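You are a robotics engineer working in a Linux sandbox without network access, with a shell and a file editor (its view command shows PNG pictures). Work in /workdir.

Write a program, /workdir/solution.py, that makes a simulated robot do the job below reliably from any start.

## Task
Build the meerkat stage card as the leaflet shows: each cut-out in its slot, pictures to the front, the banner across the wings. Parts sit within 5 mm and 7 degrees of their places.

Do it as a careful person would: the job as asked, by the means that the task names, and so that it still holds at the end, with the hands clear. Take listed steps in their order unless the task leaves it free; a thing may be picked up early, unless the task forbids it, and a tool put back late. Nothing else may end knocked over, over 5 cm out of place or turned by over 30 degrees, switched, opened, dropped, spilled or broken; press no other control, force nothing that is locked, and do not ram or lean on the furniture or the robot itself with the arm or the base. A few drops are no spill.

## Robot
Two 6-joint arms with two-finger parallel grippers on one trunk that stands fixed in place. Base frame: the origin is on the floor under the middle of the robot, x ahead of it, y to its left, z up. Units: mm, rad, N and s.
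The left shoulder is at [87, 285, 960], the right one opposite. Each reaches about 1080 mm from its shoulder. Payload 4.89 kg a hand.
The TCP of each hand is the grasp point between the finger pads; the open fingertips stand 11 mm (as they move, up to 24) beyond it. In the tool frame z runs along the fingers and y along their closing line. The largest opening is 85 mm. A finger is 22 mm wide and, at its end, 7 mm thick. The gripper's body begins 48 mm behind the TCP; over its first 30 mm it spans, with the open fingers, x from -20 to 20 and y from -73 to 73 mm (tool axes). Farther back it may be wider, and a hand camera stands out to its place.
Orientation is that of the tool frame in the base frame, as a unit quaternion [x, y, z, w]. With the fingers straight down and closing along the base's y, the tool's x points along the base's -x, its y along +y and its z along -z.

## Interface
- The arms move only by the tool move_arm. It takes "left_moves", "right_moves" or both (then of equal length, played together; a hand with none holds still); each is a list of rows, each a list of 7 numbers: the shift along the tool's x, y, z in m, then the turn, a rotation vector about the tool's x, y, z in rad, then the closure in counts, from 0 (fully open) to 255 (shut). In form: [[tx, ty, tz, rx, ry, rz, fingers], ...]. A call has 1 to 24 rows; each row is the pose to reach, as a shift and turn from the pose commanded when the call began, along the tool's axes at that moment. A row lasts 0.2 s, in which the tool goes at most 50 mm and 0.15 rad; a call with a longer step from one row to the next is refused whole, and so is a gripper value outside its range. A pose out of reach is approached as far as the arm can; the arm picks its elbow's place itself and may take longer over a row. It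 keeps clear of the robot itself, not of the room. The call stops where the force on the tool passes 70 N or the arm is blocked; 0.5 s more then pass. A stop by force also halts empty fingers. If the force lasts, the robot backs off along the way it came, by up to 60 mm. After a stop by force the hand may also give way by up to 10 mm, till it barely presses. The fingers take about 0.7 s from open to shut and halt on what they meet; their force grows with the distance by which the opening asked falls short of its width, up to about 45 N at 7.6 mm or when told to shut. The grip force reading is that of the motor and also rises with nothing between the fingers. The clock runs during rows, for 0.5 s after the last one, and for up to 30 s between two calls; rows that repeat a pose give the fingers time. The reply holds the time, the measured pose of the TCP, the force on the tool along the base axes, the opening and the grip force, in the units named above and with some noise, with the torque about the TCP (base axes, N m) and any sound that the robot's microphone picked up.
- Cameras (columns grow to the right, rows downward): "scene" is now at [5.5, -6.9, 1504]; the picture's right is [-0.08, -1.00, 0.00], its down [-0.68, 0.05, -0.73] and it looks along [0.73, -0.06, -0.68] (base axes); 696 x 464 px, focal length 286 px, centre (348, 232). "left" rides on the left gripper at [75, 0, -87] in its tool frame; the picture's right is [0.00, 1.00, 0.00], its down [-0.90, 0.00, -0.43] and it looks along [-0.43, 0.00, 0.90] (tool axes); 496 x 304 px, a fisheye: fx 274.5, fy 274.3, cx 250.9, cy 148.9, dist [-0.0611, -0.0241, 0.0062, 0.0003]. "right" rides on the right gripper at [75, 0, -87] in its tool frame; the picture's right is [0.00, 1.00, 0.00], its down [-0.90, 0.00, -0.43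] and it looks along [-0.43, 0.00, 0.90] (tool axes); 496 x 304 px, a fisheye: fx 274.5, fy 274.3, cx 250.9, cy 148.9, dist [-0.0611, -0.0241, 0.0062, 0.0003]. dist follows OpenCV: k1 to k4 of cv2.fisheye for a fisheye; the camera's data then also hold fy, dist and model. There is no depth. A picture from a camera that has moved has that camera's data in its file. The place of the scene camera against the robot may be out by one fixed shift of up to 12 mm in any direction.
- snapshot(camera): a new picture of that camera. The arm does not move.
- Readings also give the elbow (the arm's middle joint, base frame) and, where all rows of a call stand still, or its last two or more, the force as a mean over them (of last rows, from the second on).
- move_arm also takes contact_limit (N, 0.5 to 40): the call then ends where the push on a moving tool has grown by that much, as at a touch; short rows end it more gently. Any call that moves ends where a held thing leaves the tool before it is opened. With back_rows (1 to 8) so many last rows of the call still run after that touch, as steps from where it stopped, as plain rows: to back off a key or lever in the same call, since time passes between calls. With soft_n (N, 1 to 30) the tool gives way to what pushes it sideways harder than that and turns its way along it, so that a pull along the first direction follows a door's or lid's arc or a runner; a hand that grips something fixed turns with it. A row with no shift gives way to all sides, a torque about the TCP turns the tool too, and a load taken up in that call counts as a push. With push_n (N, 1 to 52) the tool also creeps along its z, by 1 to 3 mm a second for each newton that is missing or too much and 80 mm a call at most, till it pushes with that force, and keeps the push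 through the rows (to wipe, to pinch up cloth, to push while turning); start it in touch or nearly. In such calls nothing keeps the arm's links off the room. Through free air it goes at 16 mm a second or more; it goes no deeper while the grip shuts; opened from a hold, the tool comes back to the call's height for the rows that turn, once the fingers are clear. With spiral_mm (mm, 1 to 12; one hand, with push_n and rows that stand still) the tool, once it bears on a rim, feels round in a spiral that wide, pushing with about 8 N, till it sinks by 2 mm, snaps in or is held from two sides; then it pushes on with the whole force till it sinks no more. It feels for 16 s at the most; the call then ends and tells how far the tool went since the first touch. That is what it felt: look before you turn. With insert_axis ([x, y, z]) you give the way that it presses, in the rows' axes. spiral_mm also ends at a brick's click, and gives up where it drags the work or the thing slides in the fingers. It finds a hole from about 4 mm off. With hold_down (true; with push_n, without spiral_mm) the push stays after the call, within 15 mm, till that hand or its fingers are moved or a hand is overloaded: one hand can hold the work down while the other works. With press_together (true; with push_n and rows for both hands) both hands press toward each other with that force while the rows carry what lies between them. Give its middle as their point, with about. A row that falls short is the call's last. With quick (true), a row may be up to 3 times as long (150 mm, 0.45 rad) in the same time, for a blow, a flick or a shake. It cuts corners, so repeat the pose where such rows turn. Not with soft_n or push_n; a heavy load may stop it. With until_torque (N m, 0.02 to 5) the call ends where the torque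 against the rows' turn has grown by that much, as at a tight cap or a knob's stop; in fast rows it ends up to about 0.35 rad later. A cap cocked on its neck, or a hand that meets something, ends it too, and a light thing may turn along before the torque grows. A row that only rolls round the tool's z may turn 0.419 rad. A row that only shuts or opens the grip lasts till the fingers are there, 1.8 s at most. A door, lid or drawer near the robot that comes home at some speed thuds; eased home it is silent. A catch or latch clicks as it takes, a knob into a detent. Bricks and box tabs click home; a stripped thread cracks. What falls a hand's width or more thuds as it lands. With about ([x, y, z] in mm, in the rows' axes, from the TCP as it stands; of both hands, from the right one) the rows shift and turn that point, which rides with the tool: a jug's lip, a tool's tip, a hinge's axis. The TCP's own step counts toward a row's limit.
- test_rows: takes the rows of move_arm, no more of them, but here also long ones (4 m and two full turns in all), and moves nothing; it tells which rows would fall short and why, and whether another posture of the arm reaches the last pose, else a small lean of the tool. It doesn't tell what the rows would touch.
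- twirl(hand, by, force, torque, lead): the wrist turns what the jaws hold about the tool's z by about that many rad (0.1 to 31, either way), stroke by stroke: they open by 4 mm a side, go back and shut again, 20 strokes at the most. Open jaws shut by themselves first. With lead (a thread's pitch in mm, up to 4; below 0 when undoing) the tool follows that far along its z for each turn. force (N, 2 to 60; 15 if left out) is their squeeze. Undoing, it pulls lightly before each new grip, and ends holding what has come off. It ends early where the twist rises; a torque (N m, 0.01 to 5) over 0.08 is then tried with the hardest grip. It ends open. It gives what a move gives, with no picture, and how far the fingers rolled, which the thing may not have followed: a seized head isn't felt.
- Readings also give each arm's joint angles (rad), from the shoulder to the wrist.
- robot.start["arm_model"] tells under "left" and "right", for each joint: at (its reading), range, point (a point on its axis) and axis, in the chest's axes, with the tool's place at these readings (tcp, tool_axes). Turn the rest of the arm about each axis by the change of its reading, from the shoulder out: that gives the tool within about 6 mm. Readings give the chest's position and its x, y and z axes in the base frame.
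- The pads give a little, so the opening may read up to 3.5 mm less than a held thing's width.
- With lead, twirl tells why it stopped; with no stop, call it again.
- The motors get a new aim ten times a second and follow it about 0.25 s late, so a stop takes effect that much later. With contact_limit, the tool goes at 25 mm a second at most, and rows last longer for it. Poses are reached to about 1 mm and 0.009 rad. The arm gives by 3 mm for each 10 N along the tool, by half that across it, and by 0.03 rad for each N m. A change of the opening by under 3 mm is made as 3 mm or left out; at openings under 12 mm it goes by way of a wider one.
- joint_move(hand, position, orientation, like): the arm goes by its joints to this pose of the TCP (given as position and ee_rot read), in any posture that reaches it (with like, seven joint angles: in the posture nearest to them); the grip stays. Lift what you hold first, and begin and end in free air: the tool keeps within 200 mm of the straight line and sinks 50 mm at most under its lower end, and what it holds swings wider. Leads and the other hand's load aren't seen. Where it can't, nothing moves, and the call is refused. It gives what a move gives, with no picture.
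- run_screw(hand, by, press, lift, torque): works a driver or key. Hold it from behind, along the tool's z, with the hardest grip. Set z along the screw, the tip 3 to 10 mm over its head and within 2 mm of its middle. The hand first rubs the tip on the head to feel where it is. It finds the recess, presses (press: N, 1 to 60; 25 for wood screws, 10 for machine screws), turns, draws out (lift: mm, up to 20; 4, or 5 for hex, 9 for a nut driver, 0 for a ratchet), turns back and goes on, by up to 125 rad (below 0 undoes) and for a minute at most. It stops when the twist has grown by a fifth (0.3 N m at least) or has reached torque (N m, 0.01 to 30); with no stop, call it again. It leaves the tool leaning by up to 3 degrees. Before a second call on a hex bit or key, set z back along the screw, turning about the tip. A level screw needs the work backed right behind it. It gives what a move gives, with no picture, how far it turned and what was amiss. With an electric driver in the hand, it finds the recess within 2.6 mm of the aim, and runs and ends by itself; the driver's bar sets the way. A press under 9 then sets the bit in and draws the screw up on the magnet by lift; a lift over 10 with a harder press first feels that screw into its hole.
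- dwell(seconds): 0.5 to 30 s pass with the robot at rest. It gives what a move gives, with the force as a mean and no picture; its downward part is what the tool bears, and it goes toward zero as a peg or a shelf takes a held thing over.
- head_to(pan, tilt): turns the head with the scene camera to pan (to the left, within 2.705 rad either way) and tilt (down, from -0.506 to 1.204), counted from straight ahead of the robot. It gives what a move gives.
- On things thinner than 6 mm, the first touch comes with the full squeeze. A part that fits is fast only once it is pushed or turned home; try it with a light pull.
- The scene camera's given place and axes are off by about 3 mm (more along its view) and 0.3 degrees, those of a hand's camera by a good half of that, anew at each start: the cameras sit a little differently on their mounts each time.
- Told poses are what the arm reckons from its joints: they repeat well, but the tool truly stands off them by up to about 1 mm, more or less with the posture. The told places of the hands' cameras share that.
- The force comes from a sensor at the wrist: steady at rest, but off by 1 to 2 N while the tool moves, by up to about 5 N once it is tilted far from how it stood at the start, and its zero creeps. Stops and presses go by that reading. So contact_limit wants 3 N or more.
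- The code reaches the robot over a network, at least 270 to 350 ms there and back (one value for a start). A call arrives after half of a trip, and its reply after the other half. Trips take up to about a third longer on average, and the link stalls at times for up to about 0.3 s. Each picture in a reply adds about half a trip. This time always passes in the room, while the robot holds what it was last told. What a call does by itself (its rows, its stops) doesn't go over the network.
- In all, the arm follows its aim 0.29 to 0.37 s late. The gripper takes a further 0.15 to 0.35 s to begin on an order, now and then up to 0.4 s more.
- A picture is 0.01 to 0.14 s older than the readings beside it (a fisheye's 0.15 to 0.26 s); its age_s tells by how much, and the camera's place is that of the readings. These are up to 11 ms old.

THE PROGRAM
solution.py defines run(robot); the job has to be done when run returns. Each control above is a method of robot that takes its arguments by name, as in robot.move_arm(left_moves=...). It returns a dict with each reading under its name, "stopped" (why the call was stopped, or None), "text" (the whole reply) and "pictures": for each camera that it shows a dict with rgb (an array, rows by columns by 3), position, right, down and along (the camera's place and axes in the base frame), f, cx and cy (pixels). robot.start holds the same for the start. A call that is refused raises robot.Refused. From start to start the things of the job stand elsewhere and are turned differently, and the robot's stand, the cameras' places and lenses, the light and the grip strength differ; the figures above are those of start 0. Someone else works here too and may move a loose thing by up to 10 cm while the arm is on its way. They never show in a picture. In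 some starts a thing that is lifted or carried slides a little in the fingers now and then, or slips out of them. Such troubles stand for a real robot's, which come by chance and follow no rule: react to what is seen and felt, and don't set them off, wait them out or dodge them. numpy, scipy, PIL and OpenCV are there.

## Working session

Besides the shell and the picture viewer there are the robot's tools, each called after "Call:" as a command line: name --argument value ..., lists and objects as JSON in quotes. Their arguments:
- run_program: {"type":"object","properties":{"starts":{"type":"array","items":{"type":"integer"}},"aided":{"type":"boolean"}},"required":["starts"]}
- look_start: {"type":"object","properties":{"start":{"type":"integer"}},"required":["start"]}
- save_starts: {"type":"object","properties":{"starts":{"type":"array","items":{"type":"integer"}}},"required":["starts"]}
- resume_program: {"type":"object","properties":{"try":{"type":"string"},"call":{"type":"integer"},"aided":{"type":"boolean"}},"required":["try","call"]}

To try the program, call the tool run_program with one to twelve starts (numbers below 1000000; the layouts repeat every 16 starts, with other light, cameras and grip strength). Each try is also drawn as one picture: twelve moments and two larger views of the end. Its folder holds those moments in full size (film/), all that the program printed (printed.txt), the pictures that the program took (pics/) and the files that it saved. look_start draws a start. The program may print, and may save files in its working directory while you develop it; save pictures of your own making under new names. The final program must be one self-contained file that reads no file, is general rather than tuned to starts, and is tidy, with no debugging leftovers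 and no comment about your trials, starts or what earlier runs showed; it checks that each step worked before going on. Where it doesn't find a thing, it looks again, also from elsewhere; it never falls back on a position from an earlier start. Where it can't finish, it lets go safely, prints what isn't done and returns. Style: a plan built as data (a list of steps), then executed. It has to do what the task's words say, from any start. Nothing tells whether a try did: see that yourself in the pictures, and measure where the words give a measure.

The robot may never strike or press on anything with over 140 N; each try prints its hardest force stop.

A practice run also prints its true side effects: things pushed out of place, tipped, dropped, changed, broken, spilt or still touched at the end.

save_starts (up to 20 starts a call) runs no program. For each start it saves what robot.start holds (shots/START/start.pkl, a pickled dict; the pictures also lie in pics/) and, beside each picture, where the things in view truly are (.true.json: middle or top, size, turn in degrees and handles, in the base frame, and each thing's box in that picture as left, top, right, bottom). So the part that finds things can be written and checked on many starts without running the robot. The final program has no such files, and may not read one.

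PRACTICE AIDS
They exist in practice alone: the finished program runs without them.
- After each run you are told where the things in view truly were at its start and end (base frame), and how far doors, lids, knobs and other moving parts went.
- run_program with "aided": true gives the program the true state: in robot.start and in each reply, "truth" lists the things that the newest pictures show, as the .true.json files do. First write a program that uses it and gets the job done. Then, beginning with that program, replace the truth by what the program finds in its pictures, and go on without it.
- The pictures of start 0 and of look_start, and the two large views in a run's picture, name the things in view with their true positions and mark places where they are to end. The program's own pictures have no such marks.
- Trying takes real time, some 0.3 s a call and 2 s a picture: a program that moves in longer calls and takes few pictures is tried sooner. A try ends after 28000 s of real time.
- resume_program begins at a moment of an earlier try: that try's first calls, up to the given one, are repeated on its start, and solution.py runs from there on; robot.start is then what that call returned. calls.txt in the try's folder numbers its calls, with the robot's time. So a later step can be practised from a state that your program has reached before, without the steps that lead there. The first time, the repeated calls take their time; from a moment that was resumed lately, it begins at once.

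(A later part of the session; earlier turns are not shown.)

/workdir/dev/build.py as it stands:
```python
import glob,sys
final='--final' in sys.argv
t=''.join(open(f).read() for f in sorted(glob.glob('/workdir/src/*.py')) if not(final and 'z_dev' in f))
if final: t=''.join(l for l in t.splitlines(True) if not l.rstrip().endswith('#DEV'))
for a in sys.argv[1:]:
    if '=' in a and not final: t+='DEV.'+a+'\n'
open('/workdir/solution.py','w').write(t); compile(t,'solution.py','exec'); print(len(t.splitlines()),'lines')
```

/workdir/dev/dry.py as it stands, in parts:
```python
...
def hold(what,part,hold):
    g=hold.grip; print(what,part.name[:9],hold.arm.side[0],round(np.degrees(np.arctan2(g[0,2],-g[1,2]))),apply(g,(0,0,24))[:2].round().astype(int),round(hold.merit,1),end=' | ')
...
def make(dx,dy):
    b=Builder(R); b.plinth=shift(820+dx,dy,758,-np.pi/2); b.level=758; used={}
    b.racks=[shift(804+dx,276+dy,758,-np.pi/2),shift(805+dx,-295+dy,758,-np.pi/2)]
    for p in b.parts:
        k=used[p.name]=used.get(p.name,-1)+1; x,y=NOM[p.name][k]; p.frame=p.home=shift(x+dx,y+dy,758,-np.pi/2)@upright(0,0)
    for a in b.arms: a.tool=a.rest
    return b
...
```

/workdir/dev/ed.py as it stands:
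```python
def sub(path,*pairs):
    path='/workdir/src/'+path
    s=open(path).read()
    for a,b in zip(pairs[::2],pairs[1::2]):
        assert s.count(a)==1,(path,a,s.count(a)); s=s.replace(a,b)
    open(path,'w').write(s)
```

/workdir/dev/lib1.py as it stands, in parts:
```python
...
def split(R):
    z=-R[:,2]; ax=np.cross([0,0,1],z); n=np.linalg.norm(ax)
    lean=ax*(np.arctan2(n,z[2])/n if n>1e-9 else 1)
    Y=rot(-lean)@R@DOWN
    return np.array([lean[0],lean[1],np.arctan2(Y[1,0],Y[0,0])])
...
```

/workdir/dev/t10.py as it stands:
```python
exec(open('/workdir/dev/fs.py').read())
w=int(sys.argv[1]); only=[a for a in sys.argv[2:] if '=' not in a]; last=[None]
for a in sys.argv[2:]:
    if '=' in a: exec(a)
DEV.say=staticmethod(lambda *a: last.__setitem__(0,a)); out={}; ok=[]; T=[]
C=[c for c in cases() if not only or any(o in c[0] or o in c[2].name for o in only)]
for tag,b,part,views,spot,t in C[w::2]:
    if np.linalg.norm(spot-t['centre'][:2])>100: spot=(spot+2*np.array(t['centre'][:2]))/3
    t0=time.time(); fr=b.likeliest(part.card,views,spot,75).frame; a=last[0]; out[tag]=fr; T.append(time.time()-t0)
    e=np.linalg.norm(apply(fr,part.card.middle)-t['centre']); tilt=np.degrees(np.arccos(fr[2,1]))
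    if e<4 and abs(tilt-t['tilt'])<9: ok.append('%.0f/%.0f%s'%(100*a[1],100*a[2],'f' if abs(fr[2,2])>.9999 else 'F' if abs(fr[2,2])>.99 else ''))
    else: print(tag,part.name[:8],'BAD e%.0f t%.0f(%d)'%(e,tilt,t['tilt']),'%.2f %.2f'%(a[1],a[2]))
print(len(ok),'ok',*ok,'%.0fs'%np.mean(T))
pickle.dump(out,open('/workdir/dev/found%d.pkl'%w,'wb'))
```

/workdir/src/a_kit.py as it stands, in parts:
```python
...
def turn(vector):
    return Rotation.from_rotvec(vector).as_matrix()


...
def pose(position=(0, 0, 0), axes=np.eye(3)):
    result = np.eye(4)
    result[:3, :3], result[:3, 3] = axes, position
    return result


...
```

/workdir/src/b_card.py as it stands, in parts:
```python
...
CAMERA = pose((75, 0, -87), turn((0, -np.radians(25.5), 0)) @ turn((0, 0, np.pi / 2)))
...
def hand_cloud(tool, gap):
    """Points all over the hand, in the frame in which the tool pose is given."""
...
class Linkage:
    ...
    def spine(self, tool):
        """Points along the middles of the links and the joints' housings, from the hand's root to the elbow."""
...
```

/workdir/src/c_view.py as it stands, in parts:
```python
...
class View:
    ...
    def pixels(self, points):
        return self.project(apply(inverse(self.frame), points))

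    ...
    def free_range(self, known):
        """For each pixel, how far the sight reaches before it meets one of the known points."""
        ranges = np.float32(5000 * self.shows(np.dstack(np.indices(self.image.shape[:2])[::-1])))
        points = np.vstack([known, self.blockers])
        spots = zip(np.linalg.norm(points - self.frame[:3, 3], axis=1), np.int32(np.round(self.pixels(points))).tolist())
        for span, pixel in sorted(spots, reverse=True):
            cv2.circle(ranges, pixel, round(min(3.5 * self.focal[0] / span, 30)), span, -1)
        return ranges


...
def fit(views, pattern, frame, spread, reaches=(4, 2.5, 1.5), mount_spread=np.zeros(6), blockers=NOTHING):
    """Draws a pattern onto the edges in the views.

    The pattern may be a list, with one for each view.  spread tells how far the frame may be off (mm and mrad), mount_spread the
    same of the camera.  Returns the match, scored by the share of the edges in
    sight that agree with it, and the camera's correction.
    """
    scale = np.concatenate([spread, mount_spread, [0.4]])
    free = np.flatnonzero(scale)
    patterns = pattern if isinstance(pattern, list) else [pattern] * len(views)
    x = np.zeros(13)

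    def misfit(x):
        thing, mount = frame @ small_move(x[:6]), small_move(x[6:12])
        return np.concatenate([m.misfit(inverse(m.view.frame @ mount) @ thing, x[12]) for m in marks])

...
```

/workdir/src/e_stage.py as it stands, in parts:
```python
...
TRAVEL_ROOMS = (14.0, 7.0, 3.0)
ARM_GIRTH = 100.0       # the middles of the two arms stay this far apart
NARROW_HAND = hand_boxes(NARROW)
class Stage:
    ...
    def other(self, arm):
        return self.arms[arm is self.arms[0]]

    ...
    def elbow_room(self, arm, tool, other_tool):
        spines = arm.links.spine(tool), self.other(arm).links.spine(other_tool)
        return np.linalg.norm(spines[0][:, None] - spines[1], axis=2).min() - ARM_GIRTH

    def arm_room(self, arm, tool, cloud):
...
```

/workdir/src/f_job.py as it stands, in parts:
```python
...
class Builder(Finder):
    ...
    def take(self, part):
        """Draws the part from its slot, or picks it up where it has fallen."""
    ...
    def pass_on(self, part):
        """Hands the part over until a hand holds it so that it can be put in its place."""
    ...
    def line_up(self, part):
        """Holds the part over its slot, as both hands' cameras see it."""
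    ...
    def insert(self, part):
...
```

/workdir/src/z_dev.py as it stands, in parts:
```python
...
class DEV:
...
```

```bash
cd /workdir && cat > dev/t20.py <<'E'
exec(open('/workdir/dev/dry.py').read().split("if __name__")[0])
DEV.hold=lambda *a:None
for dx,dy in [(0,50),(50,50),(0,0),(50,0),(0,-50),(50,-50)]:
    b=make(dx,dy); print('#',dx,dy)
    for p in b.parts:
        b.take(p); b.pass_on(p); b.line_up(p)
        w,c=b.watcher,p.hold.arm
        S=w.links.spine(w.tool),c.links.spine(c.tool); D=np.linalg.norm(S[0][:,None]-S[1],axis=2); i,j=np.unravel_index(D.argmin(),D.shape)
        hc=[hand_cloud(a.tool,a.gap) for a in (w,c)]
        d1=np.linalg.norm(hc[0][:,None]-S[1],axis=2); d2=np.linalg.norm(hc[1][:,None]-S[0],axis=2)
        if D.min()<150 or d1.min()<110 or d2.min()<110: print(' ',p.name,w.side,w.tool[:3,3].round(),'spine %.0f'%D.min(),i,j,'hand-spine %.0f'%d1.min(),np.unravel_index(d1.argmin(),d1.shape)[1],'%.0f'%d2.min(),np.unravel_index(d2.argmin(),d2.shape)[1])
        b.insert(p); p.set_up=True
E
timeout 550 python3 dev/t20.py
```

```text
# 0 50
  sky right [834.  50. 853.] spine 171 7 19 hand-spine 89 19 103 0
  sun right [806.   2. 853.] spine 171 10 19 hand-spine 89 19 102 0
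  termite mound right [712. -18. 867.] spine 136 3 19 hand-spine 67 19 146 0
  tree left [712. 108. 867.] spine 191 2 19 hand-spine 109 19 143 0
  trotting meerkat right [581. 106. 905.] spine 130 5 37 hand-spine 49 37 260 0
  meerkat pup right [637.   4. 879.] spine 150 0 19 hand-spine 84 19 190 0
  standing meerkat right [684.  50. 867.] spine 146 4 19 hand-spine 82 19 143 0
  boulder right [607.  74. 870.] spine 150 0 19 hand-spine 86 19 190 0
  aloe right [607.  28. 876.] spine 150 0 19 hand-spine 91 19 190 0
  grass right [586. 120. 940.] spine 119 0 19 hand-spine 49 19 183 0
  grass left [607. -20. 870.] spine 150 0 19 hand-spine 85 19 190 0
  wing right [724. 105. 853.] spine 192 0 0 hand-spine 130 0 107 0
  wing left [724.  -5. 853.] spine 191 0 0 hand-spine 129 0 106 0
  banner left [ 586.   50. 1053.] spine 121 0 19 hand-spine 57 19 183 0
# 50 50
  sun right [856.   2. 853.] spine 185 5 19 hand-spine 105 19 104 0
  termite mound right [762. -18. 867.] spine 150 2 19 hand-spine 69 19 148 0
  trotting meerkat right [631. 106. 905.] spine 128 3 36 hand-spine 49 36 252 0
  meerkat pup right [687.   4. 879.] spine 148 0 19 hand-spine 83 19 190 0
  standing meerkat right [734.  50. 867.] spine 145 4 19 hand-spine 81 19 143 0
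  boulder right [657.  74. 870.] spine 149 0 19 hand-spine 85 19 190 0
  aloe right [657.  28. 876.] spine 149 0 19 hand-spine 89 19 190 0
  grass right [636. 120. 940.] spine 118 0 19 hand-spine 48 19 183 0
  grass left [657. -20. 870.] spine 148 0 19 hand-spine 85 19 190 0
  wing right [774. 105. 853.] spine 192 0 0 hand-spine 130 0 107 0
  wing left [774.  -5. 853.] spine 191 0 0 hand-spine 129 0 106 0
  banner left [704.  50. 966.] spine 152 2 19 hand-spine 71 19 147 0
# 0 0
  sky right [834.   0. 853.] spine 197 6 19 hand-spine 117 19 107 0
  sun right [806. -48. 853.] spine 180 6 19 hand-spine 98 19 103 0
  high dune left [740.  48. 867.] spine 144 2 19 hand-spine 69 19 147 0
  termite mound right [712. -68. 867.] spine 141 2 19 hand-spine 70 19 146 0
  tree left [750.  58. 853.] spine 156 6 19 hand-spine 75 19 102 0
  meerkat pup right [684. -46. 862.] spine 135 2 19 hand-spine 61 19 144 0
  standing meerkat right [722.  -0. 853.] spine 135 6 19 hand-spine 67 19 104 0
  boulder right [654.  24. 853.] spine 135 3 19 hand-spine 65 19 146 0
  aloe right [607. -22. 876.] spine 154 0 19 hand-spine 95 19 190 0
  grass right [654.  70. 853.] spine 139 2 19 hand-spine 59 19 146 0
  grass left [607. -70. 870.] spine 145 0 19 hand-spine 83 19 190 0
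  wing right [724.  55. 853.] spine 192 0 0 hand-spine 130 0 107 0
  wing left [724. -55. 853.] spine 191 0 0 hand-spine 129 0 106 0
  banner left [607.  -0. 983.] spine 158 0 19 hand-spine 92 19 191 0
# 50 0
  sun right [856. -48. 853.] spine 201 0 0 hand-spine 131 0 110 0
  termite mound right [762. -68. 867.] spine 169 1 19 hand-spine 88 19 149 0
  tree left [762.  58. 867.] spine 185 3 19 hand-spine 103 19 143 0
  meerkat pup right [734. -46. 862.] spine 145 2 19 hand-spine 64 19 145 0
  standing meerkat right [734.  -0. 867.] spine 149 4 19 hand-spine 83 19 143 0
  boulder right [657.  24. 870.] spine 153 0 19 hand-spine 87 19 190 0
  aloe right [657. -22. 876.] spine 149 0 19 hand-spine 92 19 190 0
  grass right [704.  70. 853.] spine 137 2 19 hand-spine 58 19 146 0
  grass left [657. -70. 870.] spine 144 0 19 hand-spine 82 19 190 0
  wing right [774.  55. 853.] spine 192 0 0 hand-spine 130 0 107 0
  wing left [774. -55. 853.] spine 191 0 0 hand-spine 129 0 106 0
  banner left [657.  -0. 983.] spine 156 0 19 hand-spine 92 19 191 0
# 0 -50
  sun right [806. -98. 853.] spine 194 0 0 hand-spine 124 0 106 0
  high dune left [740.  -2. 867.] spine 137 3 19 hand-spine 75 19 147 0
  termite mound left [ 693. -118.  920.] spine 174 0 19 hand-spine 100 19 159 0
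  tree left [750.   8. 853.] spine 142 10 19 hand-spine 73 19 102 0
  meerkat pup right [684. -96. 862.] spine 141 2 19 hand-spine 65 19 144 0
  standing meerkat right [722. -50. 853.] spine 140 6 19 hand-spine 69 19 104 0
  boulder right [654. -26. 853.] spine 141 2 19 hand-spine 68 19 146 0
  aloe left [654. -72. 859.] spine 147 1 19 hand-spine 66 19 146 0
  grass right [654.  20. 853.] spine 145 2 19 hand-spine 64 19 146 0
  grass left [ 607. -120.  870.] spine 141 0 19 hand-spine 81 19 190 0
  wing right [724.   5. 853.] spine 192 0 0 hand-spine 130 0 107 0
  wing left [ 724. -105.  853.] spine 191 0 0 hand-spine 129 0 106 0
  banner left [607. -50. 983.] spine 153 0 19 hand-spine 90 19 191 0
# 50 -50
  sun left [856. -98. 853.] spine 196 5 19 hand-spine 119 19 109 0
  tree left [800.   8. 853.] spine 152 6 19 hand-spine 71 19 103 0
  meerkat pup right [734. -96. 862.] spine 170 0 19 hand-spine 91 19 146 0
  standing meerkat right [734. -50. 867.] spine 162 3 19 hand-spine 82 19 143 0
  boulder right [704. -26. 853.] spine 138 2 19 hand-spine 66 19 146 0
  grass right [704.  20. 853.] spine 143 2 19 hand-spine 62 19 146 0
  grass left [ 657. -120.  870.] spine 140 0 19 hand-spine 81 19 190 0
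  wing right [774.   5. 853.] spine 192 0 0 hand-spine 130 0 107 0
  wing left [ 774. -105.  853.] spine 191 0 0 hand-spine 129 0 106 0
  banner left [657. -50. 983.] spine 152 0 19 hand-spine 89 19 191 0
```

```bash
cd /workdir && ls pics | head -50; grep -h "other arm" runs/0[12]*/dev.txt | cut -c1-90 | sort | uniq -c | head -30
```

```text
a.png
b.png
c.png
m0.png
m1.png
      1       mv l 24 [835.4   0.9 860.1] err [-0.1  0.  25.2  0.   0.   0. ] f [ 0.2  0.4 -0.5] g
      1       mv l 5 [787.2 -41.9 823.6] err [-0.1  0.5 11.9  1.5  5.4  0.4] f [ 0.9 -1.1 -0.5] ga
      1       mv l 5 [788.  -41.7 821.4] err [  1.    0.1   8.8 -12.6  -2.8   1.7] f [ 0.8 -2.3  0
      1       mv l 5 [834.2   0.  863.2] err [-1.5 -0.5 10.2  3.5  0.   0.4] f [ 0.2  0.4 -0.3] ga
      1       mv l 5 [835.5   0.9 860.2] err [-0.3  0.4  6.8  3.8 -0.1 -0.1] f [ 0.6  0.1 -0.3] ga
      1       mv r 17 [673.4  35.8 958.4] err [ 113.5  485.9  -91.6   95.4 -497.5  326.9] f [ 0.7 
      1       mv r 17 [673.5  35.8 958.4] err [ 113.6  485.9  -91.6   95.4 -497.5  326.9] f [ 0.5 
      1       mv r 17 [673.5  35.8 958.4] err [ 113.6  485.9  -91.6   95.4 -497.5  326.9] f [ 0.7 
      1       mv r 17 [673.6  35.8 958.4] err [ 113.7  485.9  -91.6   95.4 -497.5  326.9] f [ 0.4 
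      2       mv r 17 [673.6  35.8 958.4] err [ 113.7  485.9  -91.6   95.4 -497.5  326.9] f [ 0.5 
      1       mv r 17 [673.6  35.8 958.4] err [ 113.7  485.9  -91.6   95.4 -497.5  326.9] f [ 0.6 
      1       mv r 17 [673.6  35.8 958.4] err [ 113.7  485.9  -91.6   95.4 -497.5  326.9] f [ 0.7 
      1       mv r 17 [673.6  35.8 958.4] err [ 113.7  485.9  -91.6   95.4 -497.5  326.9] f [ 0.8 
      1       mv r 17 [673.6  35.8 958.4] err [ 113.7  485.9  -91.6   95.4 -497.5  326.9] f [ 1.  
      1       mv r 17 [754.2  -2.1 893.1] err [-1.2 -3.6  2.1  4.9  9.4 -2.9] f [1.2 1.6 0.4] gap 
      1       mv r 19 [576.8  33.4 921.8] err [ -4.4 -71.9  16.9  -6.3 102.2  -0.4] f [ 0.1  0.7 -
      1       mv r 19 [623.4  59.7 914.3] err [ -8.  -45.7   9.3  -8.9  61.7   0.7] f [-2.1  0.1 -
      1       mv r 19 [623.6  62.1 916.1] err [ -6.7 -44.7  11.4   2.6  63.6  -1.1] f [ 0.2 -1.4 -
      1       mv r 19 [623.9  63.3 915.5] err [ -7.4 -43.7  10.8   2.9  63.6   3.4] f [-0.1 -0.9  
      1       mv r 5 [623.9  62.9 915.6] err [ -7.4 -44.1  10.9   2.9  63.6   3.4] f [ 0.2 -1.1  0
```

```bash
cd /workdir && cat > dev/t20.py <<'E'
exec(open('/workdir/dev/dry.py').read().split("if __name__")[0])
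DEV.hold=lambda *a:None
for dx,dy in [(0,50),(50,50),(0,0),(50,0),(0,-50),(50,-50)]:
    b=make(dx,dy); print('#',dx,dy,end=' ')
    for p in b.parts:
        b.take(p); b.pass_on(p); b.line_up(p)
        w,c=b.watcher,p.hold.arm
        S=c.links.spine(c.tool)[-10:]; S=np.linspace(S[0],S[-1],60)
        f=lambda t:np.linalg.norm(S-(t@CAMERA)[:3,3],axis=1).min()
        if f(w.tool)<190: print(p.name[:6],'%.0f'%f(w.tool),end=' ')
        if p.name[:4]=='trot' and dy==50:
            e=[-4.4,-71.9,16.9,-6.3,102.2,-0.4] if dx==0 else [-8,-45.7,9.3,-8.9,61.7,0.7]
            print('(stop %.0f)'%f(pose(w.tool[:3,3]+e[:3],turn(np.array(e[3:])/1000)@w.tool[:3,:3])),end=' ')
        b.insert(p); p.set_up=True
    print()
E
timeout 550 python3 dev/t20.py
```

```text
# 0 50 (stop 232) 
# 50 50 (stop 221) 
# 0 0 
# 50 0 
# 0 -50 
# 50 -50 
```

```bash
cd /workdir && cat > dev/t20.py <<'E'
exec(open('/workdir/dev/dry.py').read().split("if __name__")[0])
DEV.hold=lambda *a:None
for dx,dy in [(0,50),(50,50)]:
    b=make(dx,dy); print('#',dx,dy)
    for p in b.parts:
        b.take(p); b.pass_on(p); b.line_up(p)
        w,c=b.watcher,p.hold.arm
        if p.name[:4]=='trot':
            e=[-4.4,-71.9,16.9,-6.3,102.2,-0.4] if dx==0 else [-8,-45.7,9.3,-8.9,61.7,0.7]
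            t=pose(w.tool[:3,3]+e[:3],turn(np.array(e[3:])/1000)@w.tool[:3,:3])
            S=w.links.spine(t),c.links.spine(c.tool); D=np.linalg.norm(S[0][:,None]-S[1],axis=2)
            for a in range(4): print([int(D[a*10:a*10+10,k*10:k*10+10].min()) for k in range(4)])
            print(np.unravel_index(D.argmin(),D.shape)); print(S[0][[0,9,10,19,20,29,30,39]].round()); print(S[1][[0,9,10,19,20,29,30,39]].round()); print(c.base)
            break
        b.insert(p); p.set_up=True
E
timeout 550 python3 dev/t20.py
```

```text
# 0 50
[310, 185, 227, 170]
[385, 240, 288, 182]
[328, 239, 265, 264]
[349, 245, 276, 317]
(np.int64(1), np.int64(35))
[[ 488.   35. 1033.]
 [ 400.   36. 1142.]
 [ 425.   35. 1111.]
 [ 325.  -43. 1031.]
 [ 359.  -17. 1058.]
 [ 460. -147. 1058.]
 [ 437. -117. 1058.]
 [ 217. -289. 1333.]]
[[ 786.  -13.  956.]
 [ 786. -103. 1063.]
 [ 786.  -77. 1033.]
 [ 659.  -16. 1084.]
 [ 701.  -37. 1067.]
 [ 773.  112. 1067.]
 [ 756.   78. 1067.]
 [ 408.  245. 1131.]]
[ 60.1 419.8 960. ]
# 50 50
[314, 189, 232, 161]
[387, 241, 289, 172]
[344, 245, 273, 248]
[362, 250, 284, 310]
(np.int64(1), np.int64(35))
[[ 530.   61. 1021.]
 [ 438.   62. 1127.]
 [ 464.   62. 1097.]
 [ 366.  -14. 1012.]
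 [ 399.   11. 1041.]
 [ 500. -119. 1041.]
 [ 477.  -89. 1041.]
 [ 250. -265. 1307.]]
[[ 836.    8.  970.]
 [ 836.  -62. 1091.]
 [ 836.  -42. 1056.]
 [ 700.   13. 1088.]
 [ 746.   -5. 1078.]
 [ 808.  148. 1078.]
 [ 794.  113. 1078.]
 [ 431.  261. 1093.]]
[ 60.1 419.8 960. ]
```

```bash
cd /workdir && cat > dev/t20.py <<'E'
exec(open('/workdir/dev/dry.py').read().split("if __name__")[0])
DEV.hold=lambda *a:None
for dx,dy in [(0,50),(50,50),(0,0),(50,0),(0,-50),(50,-50)]:
    b=make(dx,dy); print('#',dx,dy,end=' ')
    for p in b.parts:
        b.take(p); b.pass_on(p); b.line_up(p)
        w,c=b.watcher,p.hold.arm
        S=w.links.spine(w.tool),c.links.spine(c.tool); D=np.linalg.norm(S[0][:,None]-S[1],axis=2)
        D[:33,:33]=999
        if D.min()<230: print(p.name[:6],'%.0f'%D.min(),[int(k) for k in np.unravel_index(D.argmin(),D.shape)],end=' ')
        b.insert(p); p.set_up=True
    print()
E
timeout 550 python3 dev/t20.py
```

```text
# 0 50 trotti 130 [5, 37] aloe 201 [4, 34] grass 223 [4, 34] banner 227 [0, 33] 
# 50 50 trotti 128 [3, 36] standi 224 [9, 34] aloe 182 [3, 34] grass 218 [4, 34] 
# 0 0 aloe 206 [2, 34] 
# 50 0 aloe 214 [3, 34] 
# 0 -50 high d 214 [5, 33] 
# 50 -50 grass 220 [9, 35] banner 224 [4, 34] 
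```

```bash
cd /workdir && cat dev/ed.py && python3 - <<'E'
exec(open('dev/ed.py').read())
sub('e_stage.py',"ARM_GIRTH = 100.0       # the middles of the two arms stay this far apart","GIRTHS = np.repeat([50.0, 110.0], [33, 7])      # kept free round the points of an arm's spine; more at the forearm",
"""        spines = arm.links.spine(tool), self.other(arm).links.spine(other_tool)
        return np.linalg.norm(spines[0][:, None] - spines[1], axis=2).min() - ARM_GIRTH
""","""        a, b = arm.links.spine(tool), self.other(arm).links.spine(other_tool)
        return (np.linalg.norm(a[:, None] - b, axis=2) - GIRTHS[:len(a), None] - GIRTHS[:len(b)]).min()
""")
sub('c_view.py',"""    The pattern may be a list, with one for each view.  spread tells how far the frame may be off (mm and mrad), mount_spread the
    same of the camera.  Returns the match, scored by the share of the edges in
    sight that agree with it, and the camera's correction.
""","""    The pattern may be a list, with one for each view.  spread tells how far the
    frame may be off (mm and mrad), mount_spread the same of the camera.  Returns
    the match, scored by the share of the edges in sight that agree with it, and
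    the camera's correction.
""","""        spots = zip(np.linalg.norm(points - self.frame[:3, 3], axis=1), np.int32(np.round(self.pixels(points))).tolist())
        for span, pixel in sorted(spots, reverse=True):
""","""        spans, pixels = np.linalg.norm(points - self.frame[:3, 3], axis=1), np.int32(np.round(self.pixels(points)))
        for span, pixel in sorted(zip(spans, pixels.tolist()), reverse=True):
""")
E
python3 dev/build.py && timeout 550 python3 dev/t20.py && timeout 300 python3 dev/dry.py "[(0,50),(50,50),(50,-50)]" | grep -o "TROUBLE[^|]*\|time.*\|pass[^|]*"
```

```text
def sub(path,*pairs):
    path='/workdir/src/'+path
    s=open(path).read()
    for a,b in zip(pairs[::2],pairs[1::2]):
        assert s.count(a)==1,(path,a,s.count(a)); s=s.replace(a,b)
    open(path,'w').write(s)
1834 lines
# 0 50 trotti 202 [0, 34] aloe 201 [4, 34] grass 223 [4, 34] banner 227 [0, 33] 
# 50 50 trotti 210 [0, 34] standi 224 [9, 34] aloe 198 [2, 35] grass 218 [4, 34] 
# 0 0 aloe 206 [2, 34] 
# 50 0 aloe 214 [3, 34] 
# 0 -50 high d 214 [5, 33] 
# 50 -50 grass 220 [9, 35] banner 224 [4, 34] 
time 14.511202812194824 2216
pass high dune l 50 [-5 37] -1.0 
time 21.707742929458618 4544
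pass sun r -40 [-5 92] -4.1 
pass high dune l 50 [-5 37] -1.0 
time 29.737571001052856 6980
```

```bash
cd /workdir && python3 dev/res.py 0 2>/dev/null | grep -E "^#|^  sky:" | grep -B1 "^  sky" | grep -v "^--" | python3 -c "
import sys,re
for l in sys.stdin:
    if l[0]=='#': print(l.split()[1],end=' ')
    else: print('SAB' if 'sabot' in l else 'nat',re.findall(r'true \[+(.*?)\]\] ',l)[-2:],re.findall(r'T:([^*(<]*)',l)[-1:])
"; cat dev/t13.py dev/fs.py; ls runs/024_start107
```

```text
exec(open('/workdir/dev/fs.py').read())
F={**pickle.load(open('dev/found0.pkl','rb')),**pickle.load(open('dev/found1.pkl','rb'))}
w=int(sys.argv[1])
for tag,b,part,views,spot,t in list(cases())[w::2]:
    if sys.argv[2:] and not any(o in tag for o in sys.argv[2:]): continue
    fr=F[tag]; part.frame=fr; part.fallen=True; t0=time.time()
    if np.linalg.norm(apply(fr,part.card.middle)-t['centre'])>6: continue
    try:
        h=b.rescue_hold(part); tool=fr@h.grip; t1=time.time(); ar=b.arm_room(h.arm,tool,b.surroundings(part))
        part.take(h); h.arm.gap=h.width; n=0
        try:
            while not b.serving(part,[h],[b.goal(part)]) and n<5:
                h=b.next_hold(part); n+=1; m0=part.hold if n==1 else m0; part.take(h); h.arm.gap=3
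        except NoWay: n='NOCHAIN'
        if n in (0,'NOCHAIN'): m0=h
        s='w%.0f t%.0f m%.1f a%.0f >%s'%(m0.width,np.degrees(np.arccos(min(1,-tool[2,2]))),m0.merit,ar,n)
    except NoWay as e: s='NOWAY'
    print(tag[4:],part.name[:5],'s%.0f'%np.degrees(np.arccos(min(1,abs(fr[2,2])))),s,'%.0fs'%(time.time()-t0),end=' | ',flush=True)
# finder test set: list of cases with a Builder restored
exec(open('/workdir/dev/ld.py').read())
exec([l for l in open('/workdir/dev/dry.py') if l.startswith('NOM')][0])
class RB: start=pickle.load(open('/workdir/shots/0/start.pkl','rb'))
DEV.say=staticmethod(lambda *a:None); DEV.keep=staticmethod(lambda *a:None); DEV.write=staticmethod(lambda *a:None)
def restore(pl,racks,parts):
    b=Builder(RB); b.plinth,b.racks,b.level=pl,racks,pl[2,3]; used={}
    for p,e in zip(b.parts,parts):
        p.frame,p.set_up=e[1],e[2]
        k=used[p.name]=used.get(p.name,-1)+1; x,y=NOM[p.name][k]
        p.home=e[3] if len(e)>3 else shift(x+pl[0,3]-820,y+pl[1,3],pl[2,3],-np.pi/2)@upright(0,0)
    for a in b.arms: a.tool=a.rest
    return b
KEY={'sky':'sky','high dune':'high','low dune':'low dune','trotting meerkat':'trott','standing meerkat':'standing','meerkat pup':'pup'}
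def truth_of(tr,name,spot):
    c=[x for x in (tr or []) if KEY.get(name,name) in x['name']]
    if not c: return None
    x=min(c,key=lambda x:np.linalg.norm(np.array(list(x.values())[1][:2])-spot[:2])); return x
def cases(pats=('016*/k_drop*','01[89]*/k_*_search','02[01]*/k_*_search','022*[69]/k_*_search','022*80/k_2[01]*_search','022*84/k_08*_search','02[3-9]*/k_*_search','0[3-9]*/k_*_search'),every=False):
    seen=set()
    for pat in pats:
        for f in sorted(glob.glob('/workdir/runs/%s.pkl'%pat)):
            run=f.split('/')[3]; key=f.split('/k_')[1][:-4]; d=kept(run,key)
            if 'drop' in key:
                views,k,lost,pl,racks,parts,tr=d; name=parts[k][0]; spot=lost[:2,3]
            else:
                views,name,spot,pl,racks,parts,tr=d; k=[i for i,e in enumerate(parts) if e[0]==name and e[1] is None][0]
            b=restore(pl,racks,parts); t=truth_of(tr,name,spot)
            if t is not None:
                m=np.array(t['centre']); 
                if np.linalg.norm(m[:2]-b.parts[k].home[:2,3])<5 or np.linalg.norm(m[:2]-b.goal(b.parts[k])[:2,3])<5: continue
                sig=(run,name,tuple(np.round(m/12)))
                if sig in seen and not every: continue
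                seen.add(sig)
            yield run[:3]+'_'+run[9:]+'_'+key[:3].replace('dro',key[4:]),b,b.parts[k],views,spot,t
calls.txt
dev.txt
film
film.png
k_071_search.pkl
k_083_second.pkl
k_095_search.pkl
k_107_second.pkl
k_140_search.pkl
k_152_second.pkl
pics
printed.txt
solution.py
```

```bash
cd /workdir && grep -l "sky slipped" runs/*/printed.txt; for d in $(grep -l "sky slipped" runs/*/printed.txt); do grep -A200 "sky slipped" $(dirname $d)/dev.txt | grep "true\|rescue\|TROUBLE" | head -4 | cut -c1-140; echo; done; cat dev/t18.py dev/ld.py dev/tt.sh
```

```text
runs/019_start57/printed.txt
runs/020_start73/printed.txt
runs/024_start107/printed.txt
runs/024_start109/printed.txt
[58 133s] TROUBLE the sky slipped out of the fingers
[182 452s] TROUBLE the fingers can't get at the sky where it lies
[182 452s] TROUBLE the fingers can't get at the sky where it lies
[182 452s] TROUBLE the fingers can't get at the sky where it lies

[59 136s] TROUBLE the sky slipped out of the fingers
[85 207s] !! true [[[946.0, 144.0, 759.0], -120.0, 90]]
[85 207s] TROUBLE the fingers can't get at the sky where it lies
[85 207s] TROUBLE the fingers can't get at the sky where it lies

[57 132s] TROUBLE the sky slipped out of the fingers
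[83 203s] !! true [[[963.0, 325.0, 807.0], -90.0, 3]]
[107 284s] !! true [[[963.0, 325.0, 807.0], -90.0, 3]]
[107 284s] !! rescue width 3.0 fingers [ 0.04 -0.64 -0.76] tips [ 62.73 102.5    0.  ]

[59 130s] TROUBLE the sky slipped out of the fingers
[85 198s] !! true [[[932.0, 174.0, 813.0], -90.0, 29]]
[85 198s] !! rescue width 3.0 fingers [ 0.48 -0.   -0.88] tips [ -1.48 100.16   0.  ]
[141 361s] TROUBLE the sun slipped out of the fingers

exec(open('/workdir/dev/fs.py').read())
rows=[]
for tag,b,part,views,spot,t in cases():
    if not any(o in tag for o in sys.argv[1:]): continue
    card=part.card; c=np.array(t['centre'],float)
    if np.linalg.norm(spot-c[:2])>100: spot=(spot+2*c[:2])/3
    low = np.append(spot - 75 - card.size / 2, b.level - BOARD_HEIGHT - 6); high = np.append(spot + 75 + card.size / 2, b.level + max(min(card.size, 125), 0.7 * card.size) + 25)
    sp=Space(views,card,low,high,b.scenery(spot)); C=[]
    for az in np.radians(np.arange(0,360,30)):
        ax=turn(np.radians(t['tilt'])*np.array([np.cos(az),np.sin(az),0]))@turn((0,0,np.radians(t['yaw'])))@upright(0,0)[:3,:3]
        m=b.fit_fallen(card,views,pose(c,ax)@pose(-card.middle)); m=b.fit_fallen(card,views,m.frame); C.append((sp.support_of(m.frame)+m.score/2,m))
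    m=max(C,key=lambda x:x[0])[1]; fr=m.frame
    o=card.outline; T,P=fr[None,:3,:3],fr[None,:3,3]; pts,nr=flat(o.points),flat(o.normals); tg=np.cross(UP,nr)@fr[:3,:3].T
    rim,inner,ar=(sp._cells(g,T,P) for g in (pts,flat(o.inner),(pts+6*nr)[::3]))
    w=fit(views,card.whole,fr,FREE_SPREAD,(3,2,1.5),blockers=b.cloud())[0]
    print(tag,part.name,'spot off %.0f'%np.linalg.norm(spot-c[:2]),'e%.0f'%np.linalg.norm(apply(fr,card.middle)-c),'support %.2f fit %.2f whole %.2f'%(sp.support_of(fr),m.score,w.score),'edge %.2f like %.2f/%.2f fill %.2f/%.2f h %.0f'%(np.einsum('pi,pij,pj->',tg,sp.edges[rim[0]],tg)/len(pts),sp._likeness(inner,T,P)[0],sp._likeness(ar,T,P)[0],sp.filled[inner].mean(),sp.filled[ar].mean(),sp.heights[rim].min()),'spacing %.1f'%sp.spacing)
    G=sp.guesses(); print('   guesses',[(round(float(sp.support_of(g)),2),round(np.linalg.norm(apply(g,card.middle)-c))) for g in G[:24:2]])
    row=[]
    for v in views[:6]:
        im=overlay(v,[(card.outline,fr)],2,False); H=130; q=np.int32(np.clip(2*v.pixels(c),(H,H),(992-H,608-H))); row.append(cv2.resize(im[q[1]-H:q[1]+H,q[0]-H:q[0]+H][::-1,::-1],(240,240),interpolation=cv2.INTER_AREA))
    rows.append(np.hstack(row+[row[0]*0]*(6-len(row))))
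save('a',np.vstack(rows))
import sys,pickle,json,time,glob
sys.path.insert(0,'/workdir/dev')
exec(''.join(open(f).read() for f in sorted(glob.glob('/workdir/src/*.py'))))
np.set_printoptions(precision=2,suppress=True,linewidth=200)
def save(n,im): cv2.imwrite('/workdir/pics/'+n+'.png',np.ascontiguousarray(np.uint8(np.clip(im,0,255))[...,::-1]))
def loadpic(f):
    p=json.load(open(f[:-3]+'json')); p['rgb']=cv2.imread(f)[...,::-1].copy(); return p
def overlay(view,items,z=2,flip=True):
    im=cv2.resize(np.uint8(view.image),None,fx=z,fy=z,interpolation=cv2.INTER_CUBIC)
    for pat,fr in items:
        P=apply(fr,pat.seen_from(apply(inverse(fr),view.frame[:3,3]))); h=hidden(view.frame[:3,3],P,view.blockers)
        for q,k in zip(view.pixels(P),h): cv2.circle(im,tuple(np.int32(np.round(((q+.5)*z-.5)*4))),3,(0,0,255) if k else (255,0,0),-1,cv2.LINE_AA,2)
    return im[::-1,::-1] if flip else im
def diff(a,b):
    d=inverse(a)@b; return np.r_[d[:3,3],turn_of(d)*1000]
def kept(run,name):
    def un(x):
        if isinstance(x,tuple) and x[0]=='view':
            v=View.__new__(View); v.__dict__.update(x[1]); v.image=np.float32(v.image); return v
        if isinstance(x,list): return [un(y) for y in x]
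        return x
    return un(pickle.load(open(glob.glob('/workdir/runs/%s/k_%s.pkl'%(run,name))[0],'rb')))
cd /workdir; export OMP_NUM_THREADS=1 OPENBLAS_NUM_THREADS=1
(python3 dev/t10.py 0 "$@" > /tmp/a0 2>&1 & python3 dev/t10.py 1 "$@" > /tmp/a1 2>&1; wait); cat /tmp/a0 /tmp/a1
```

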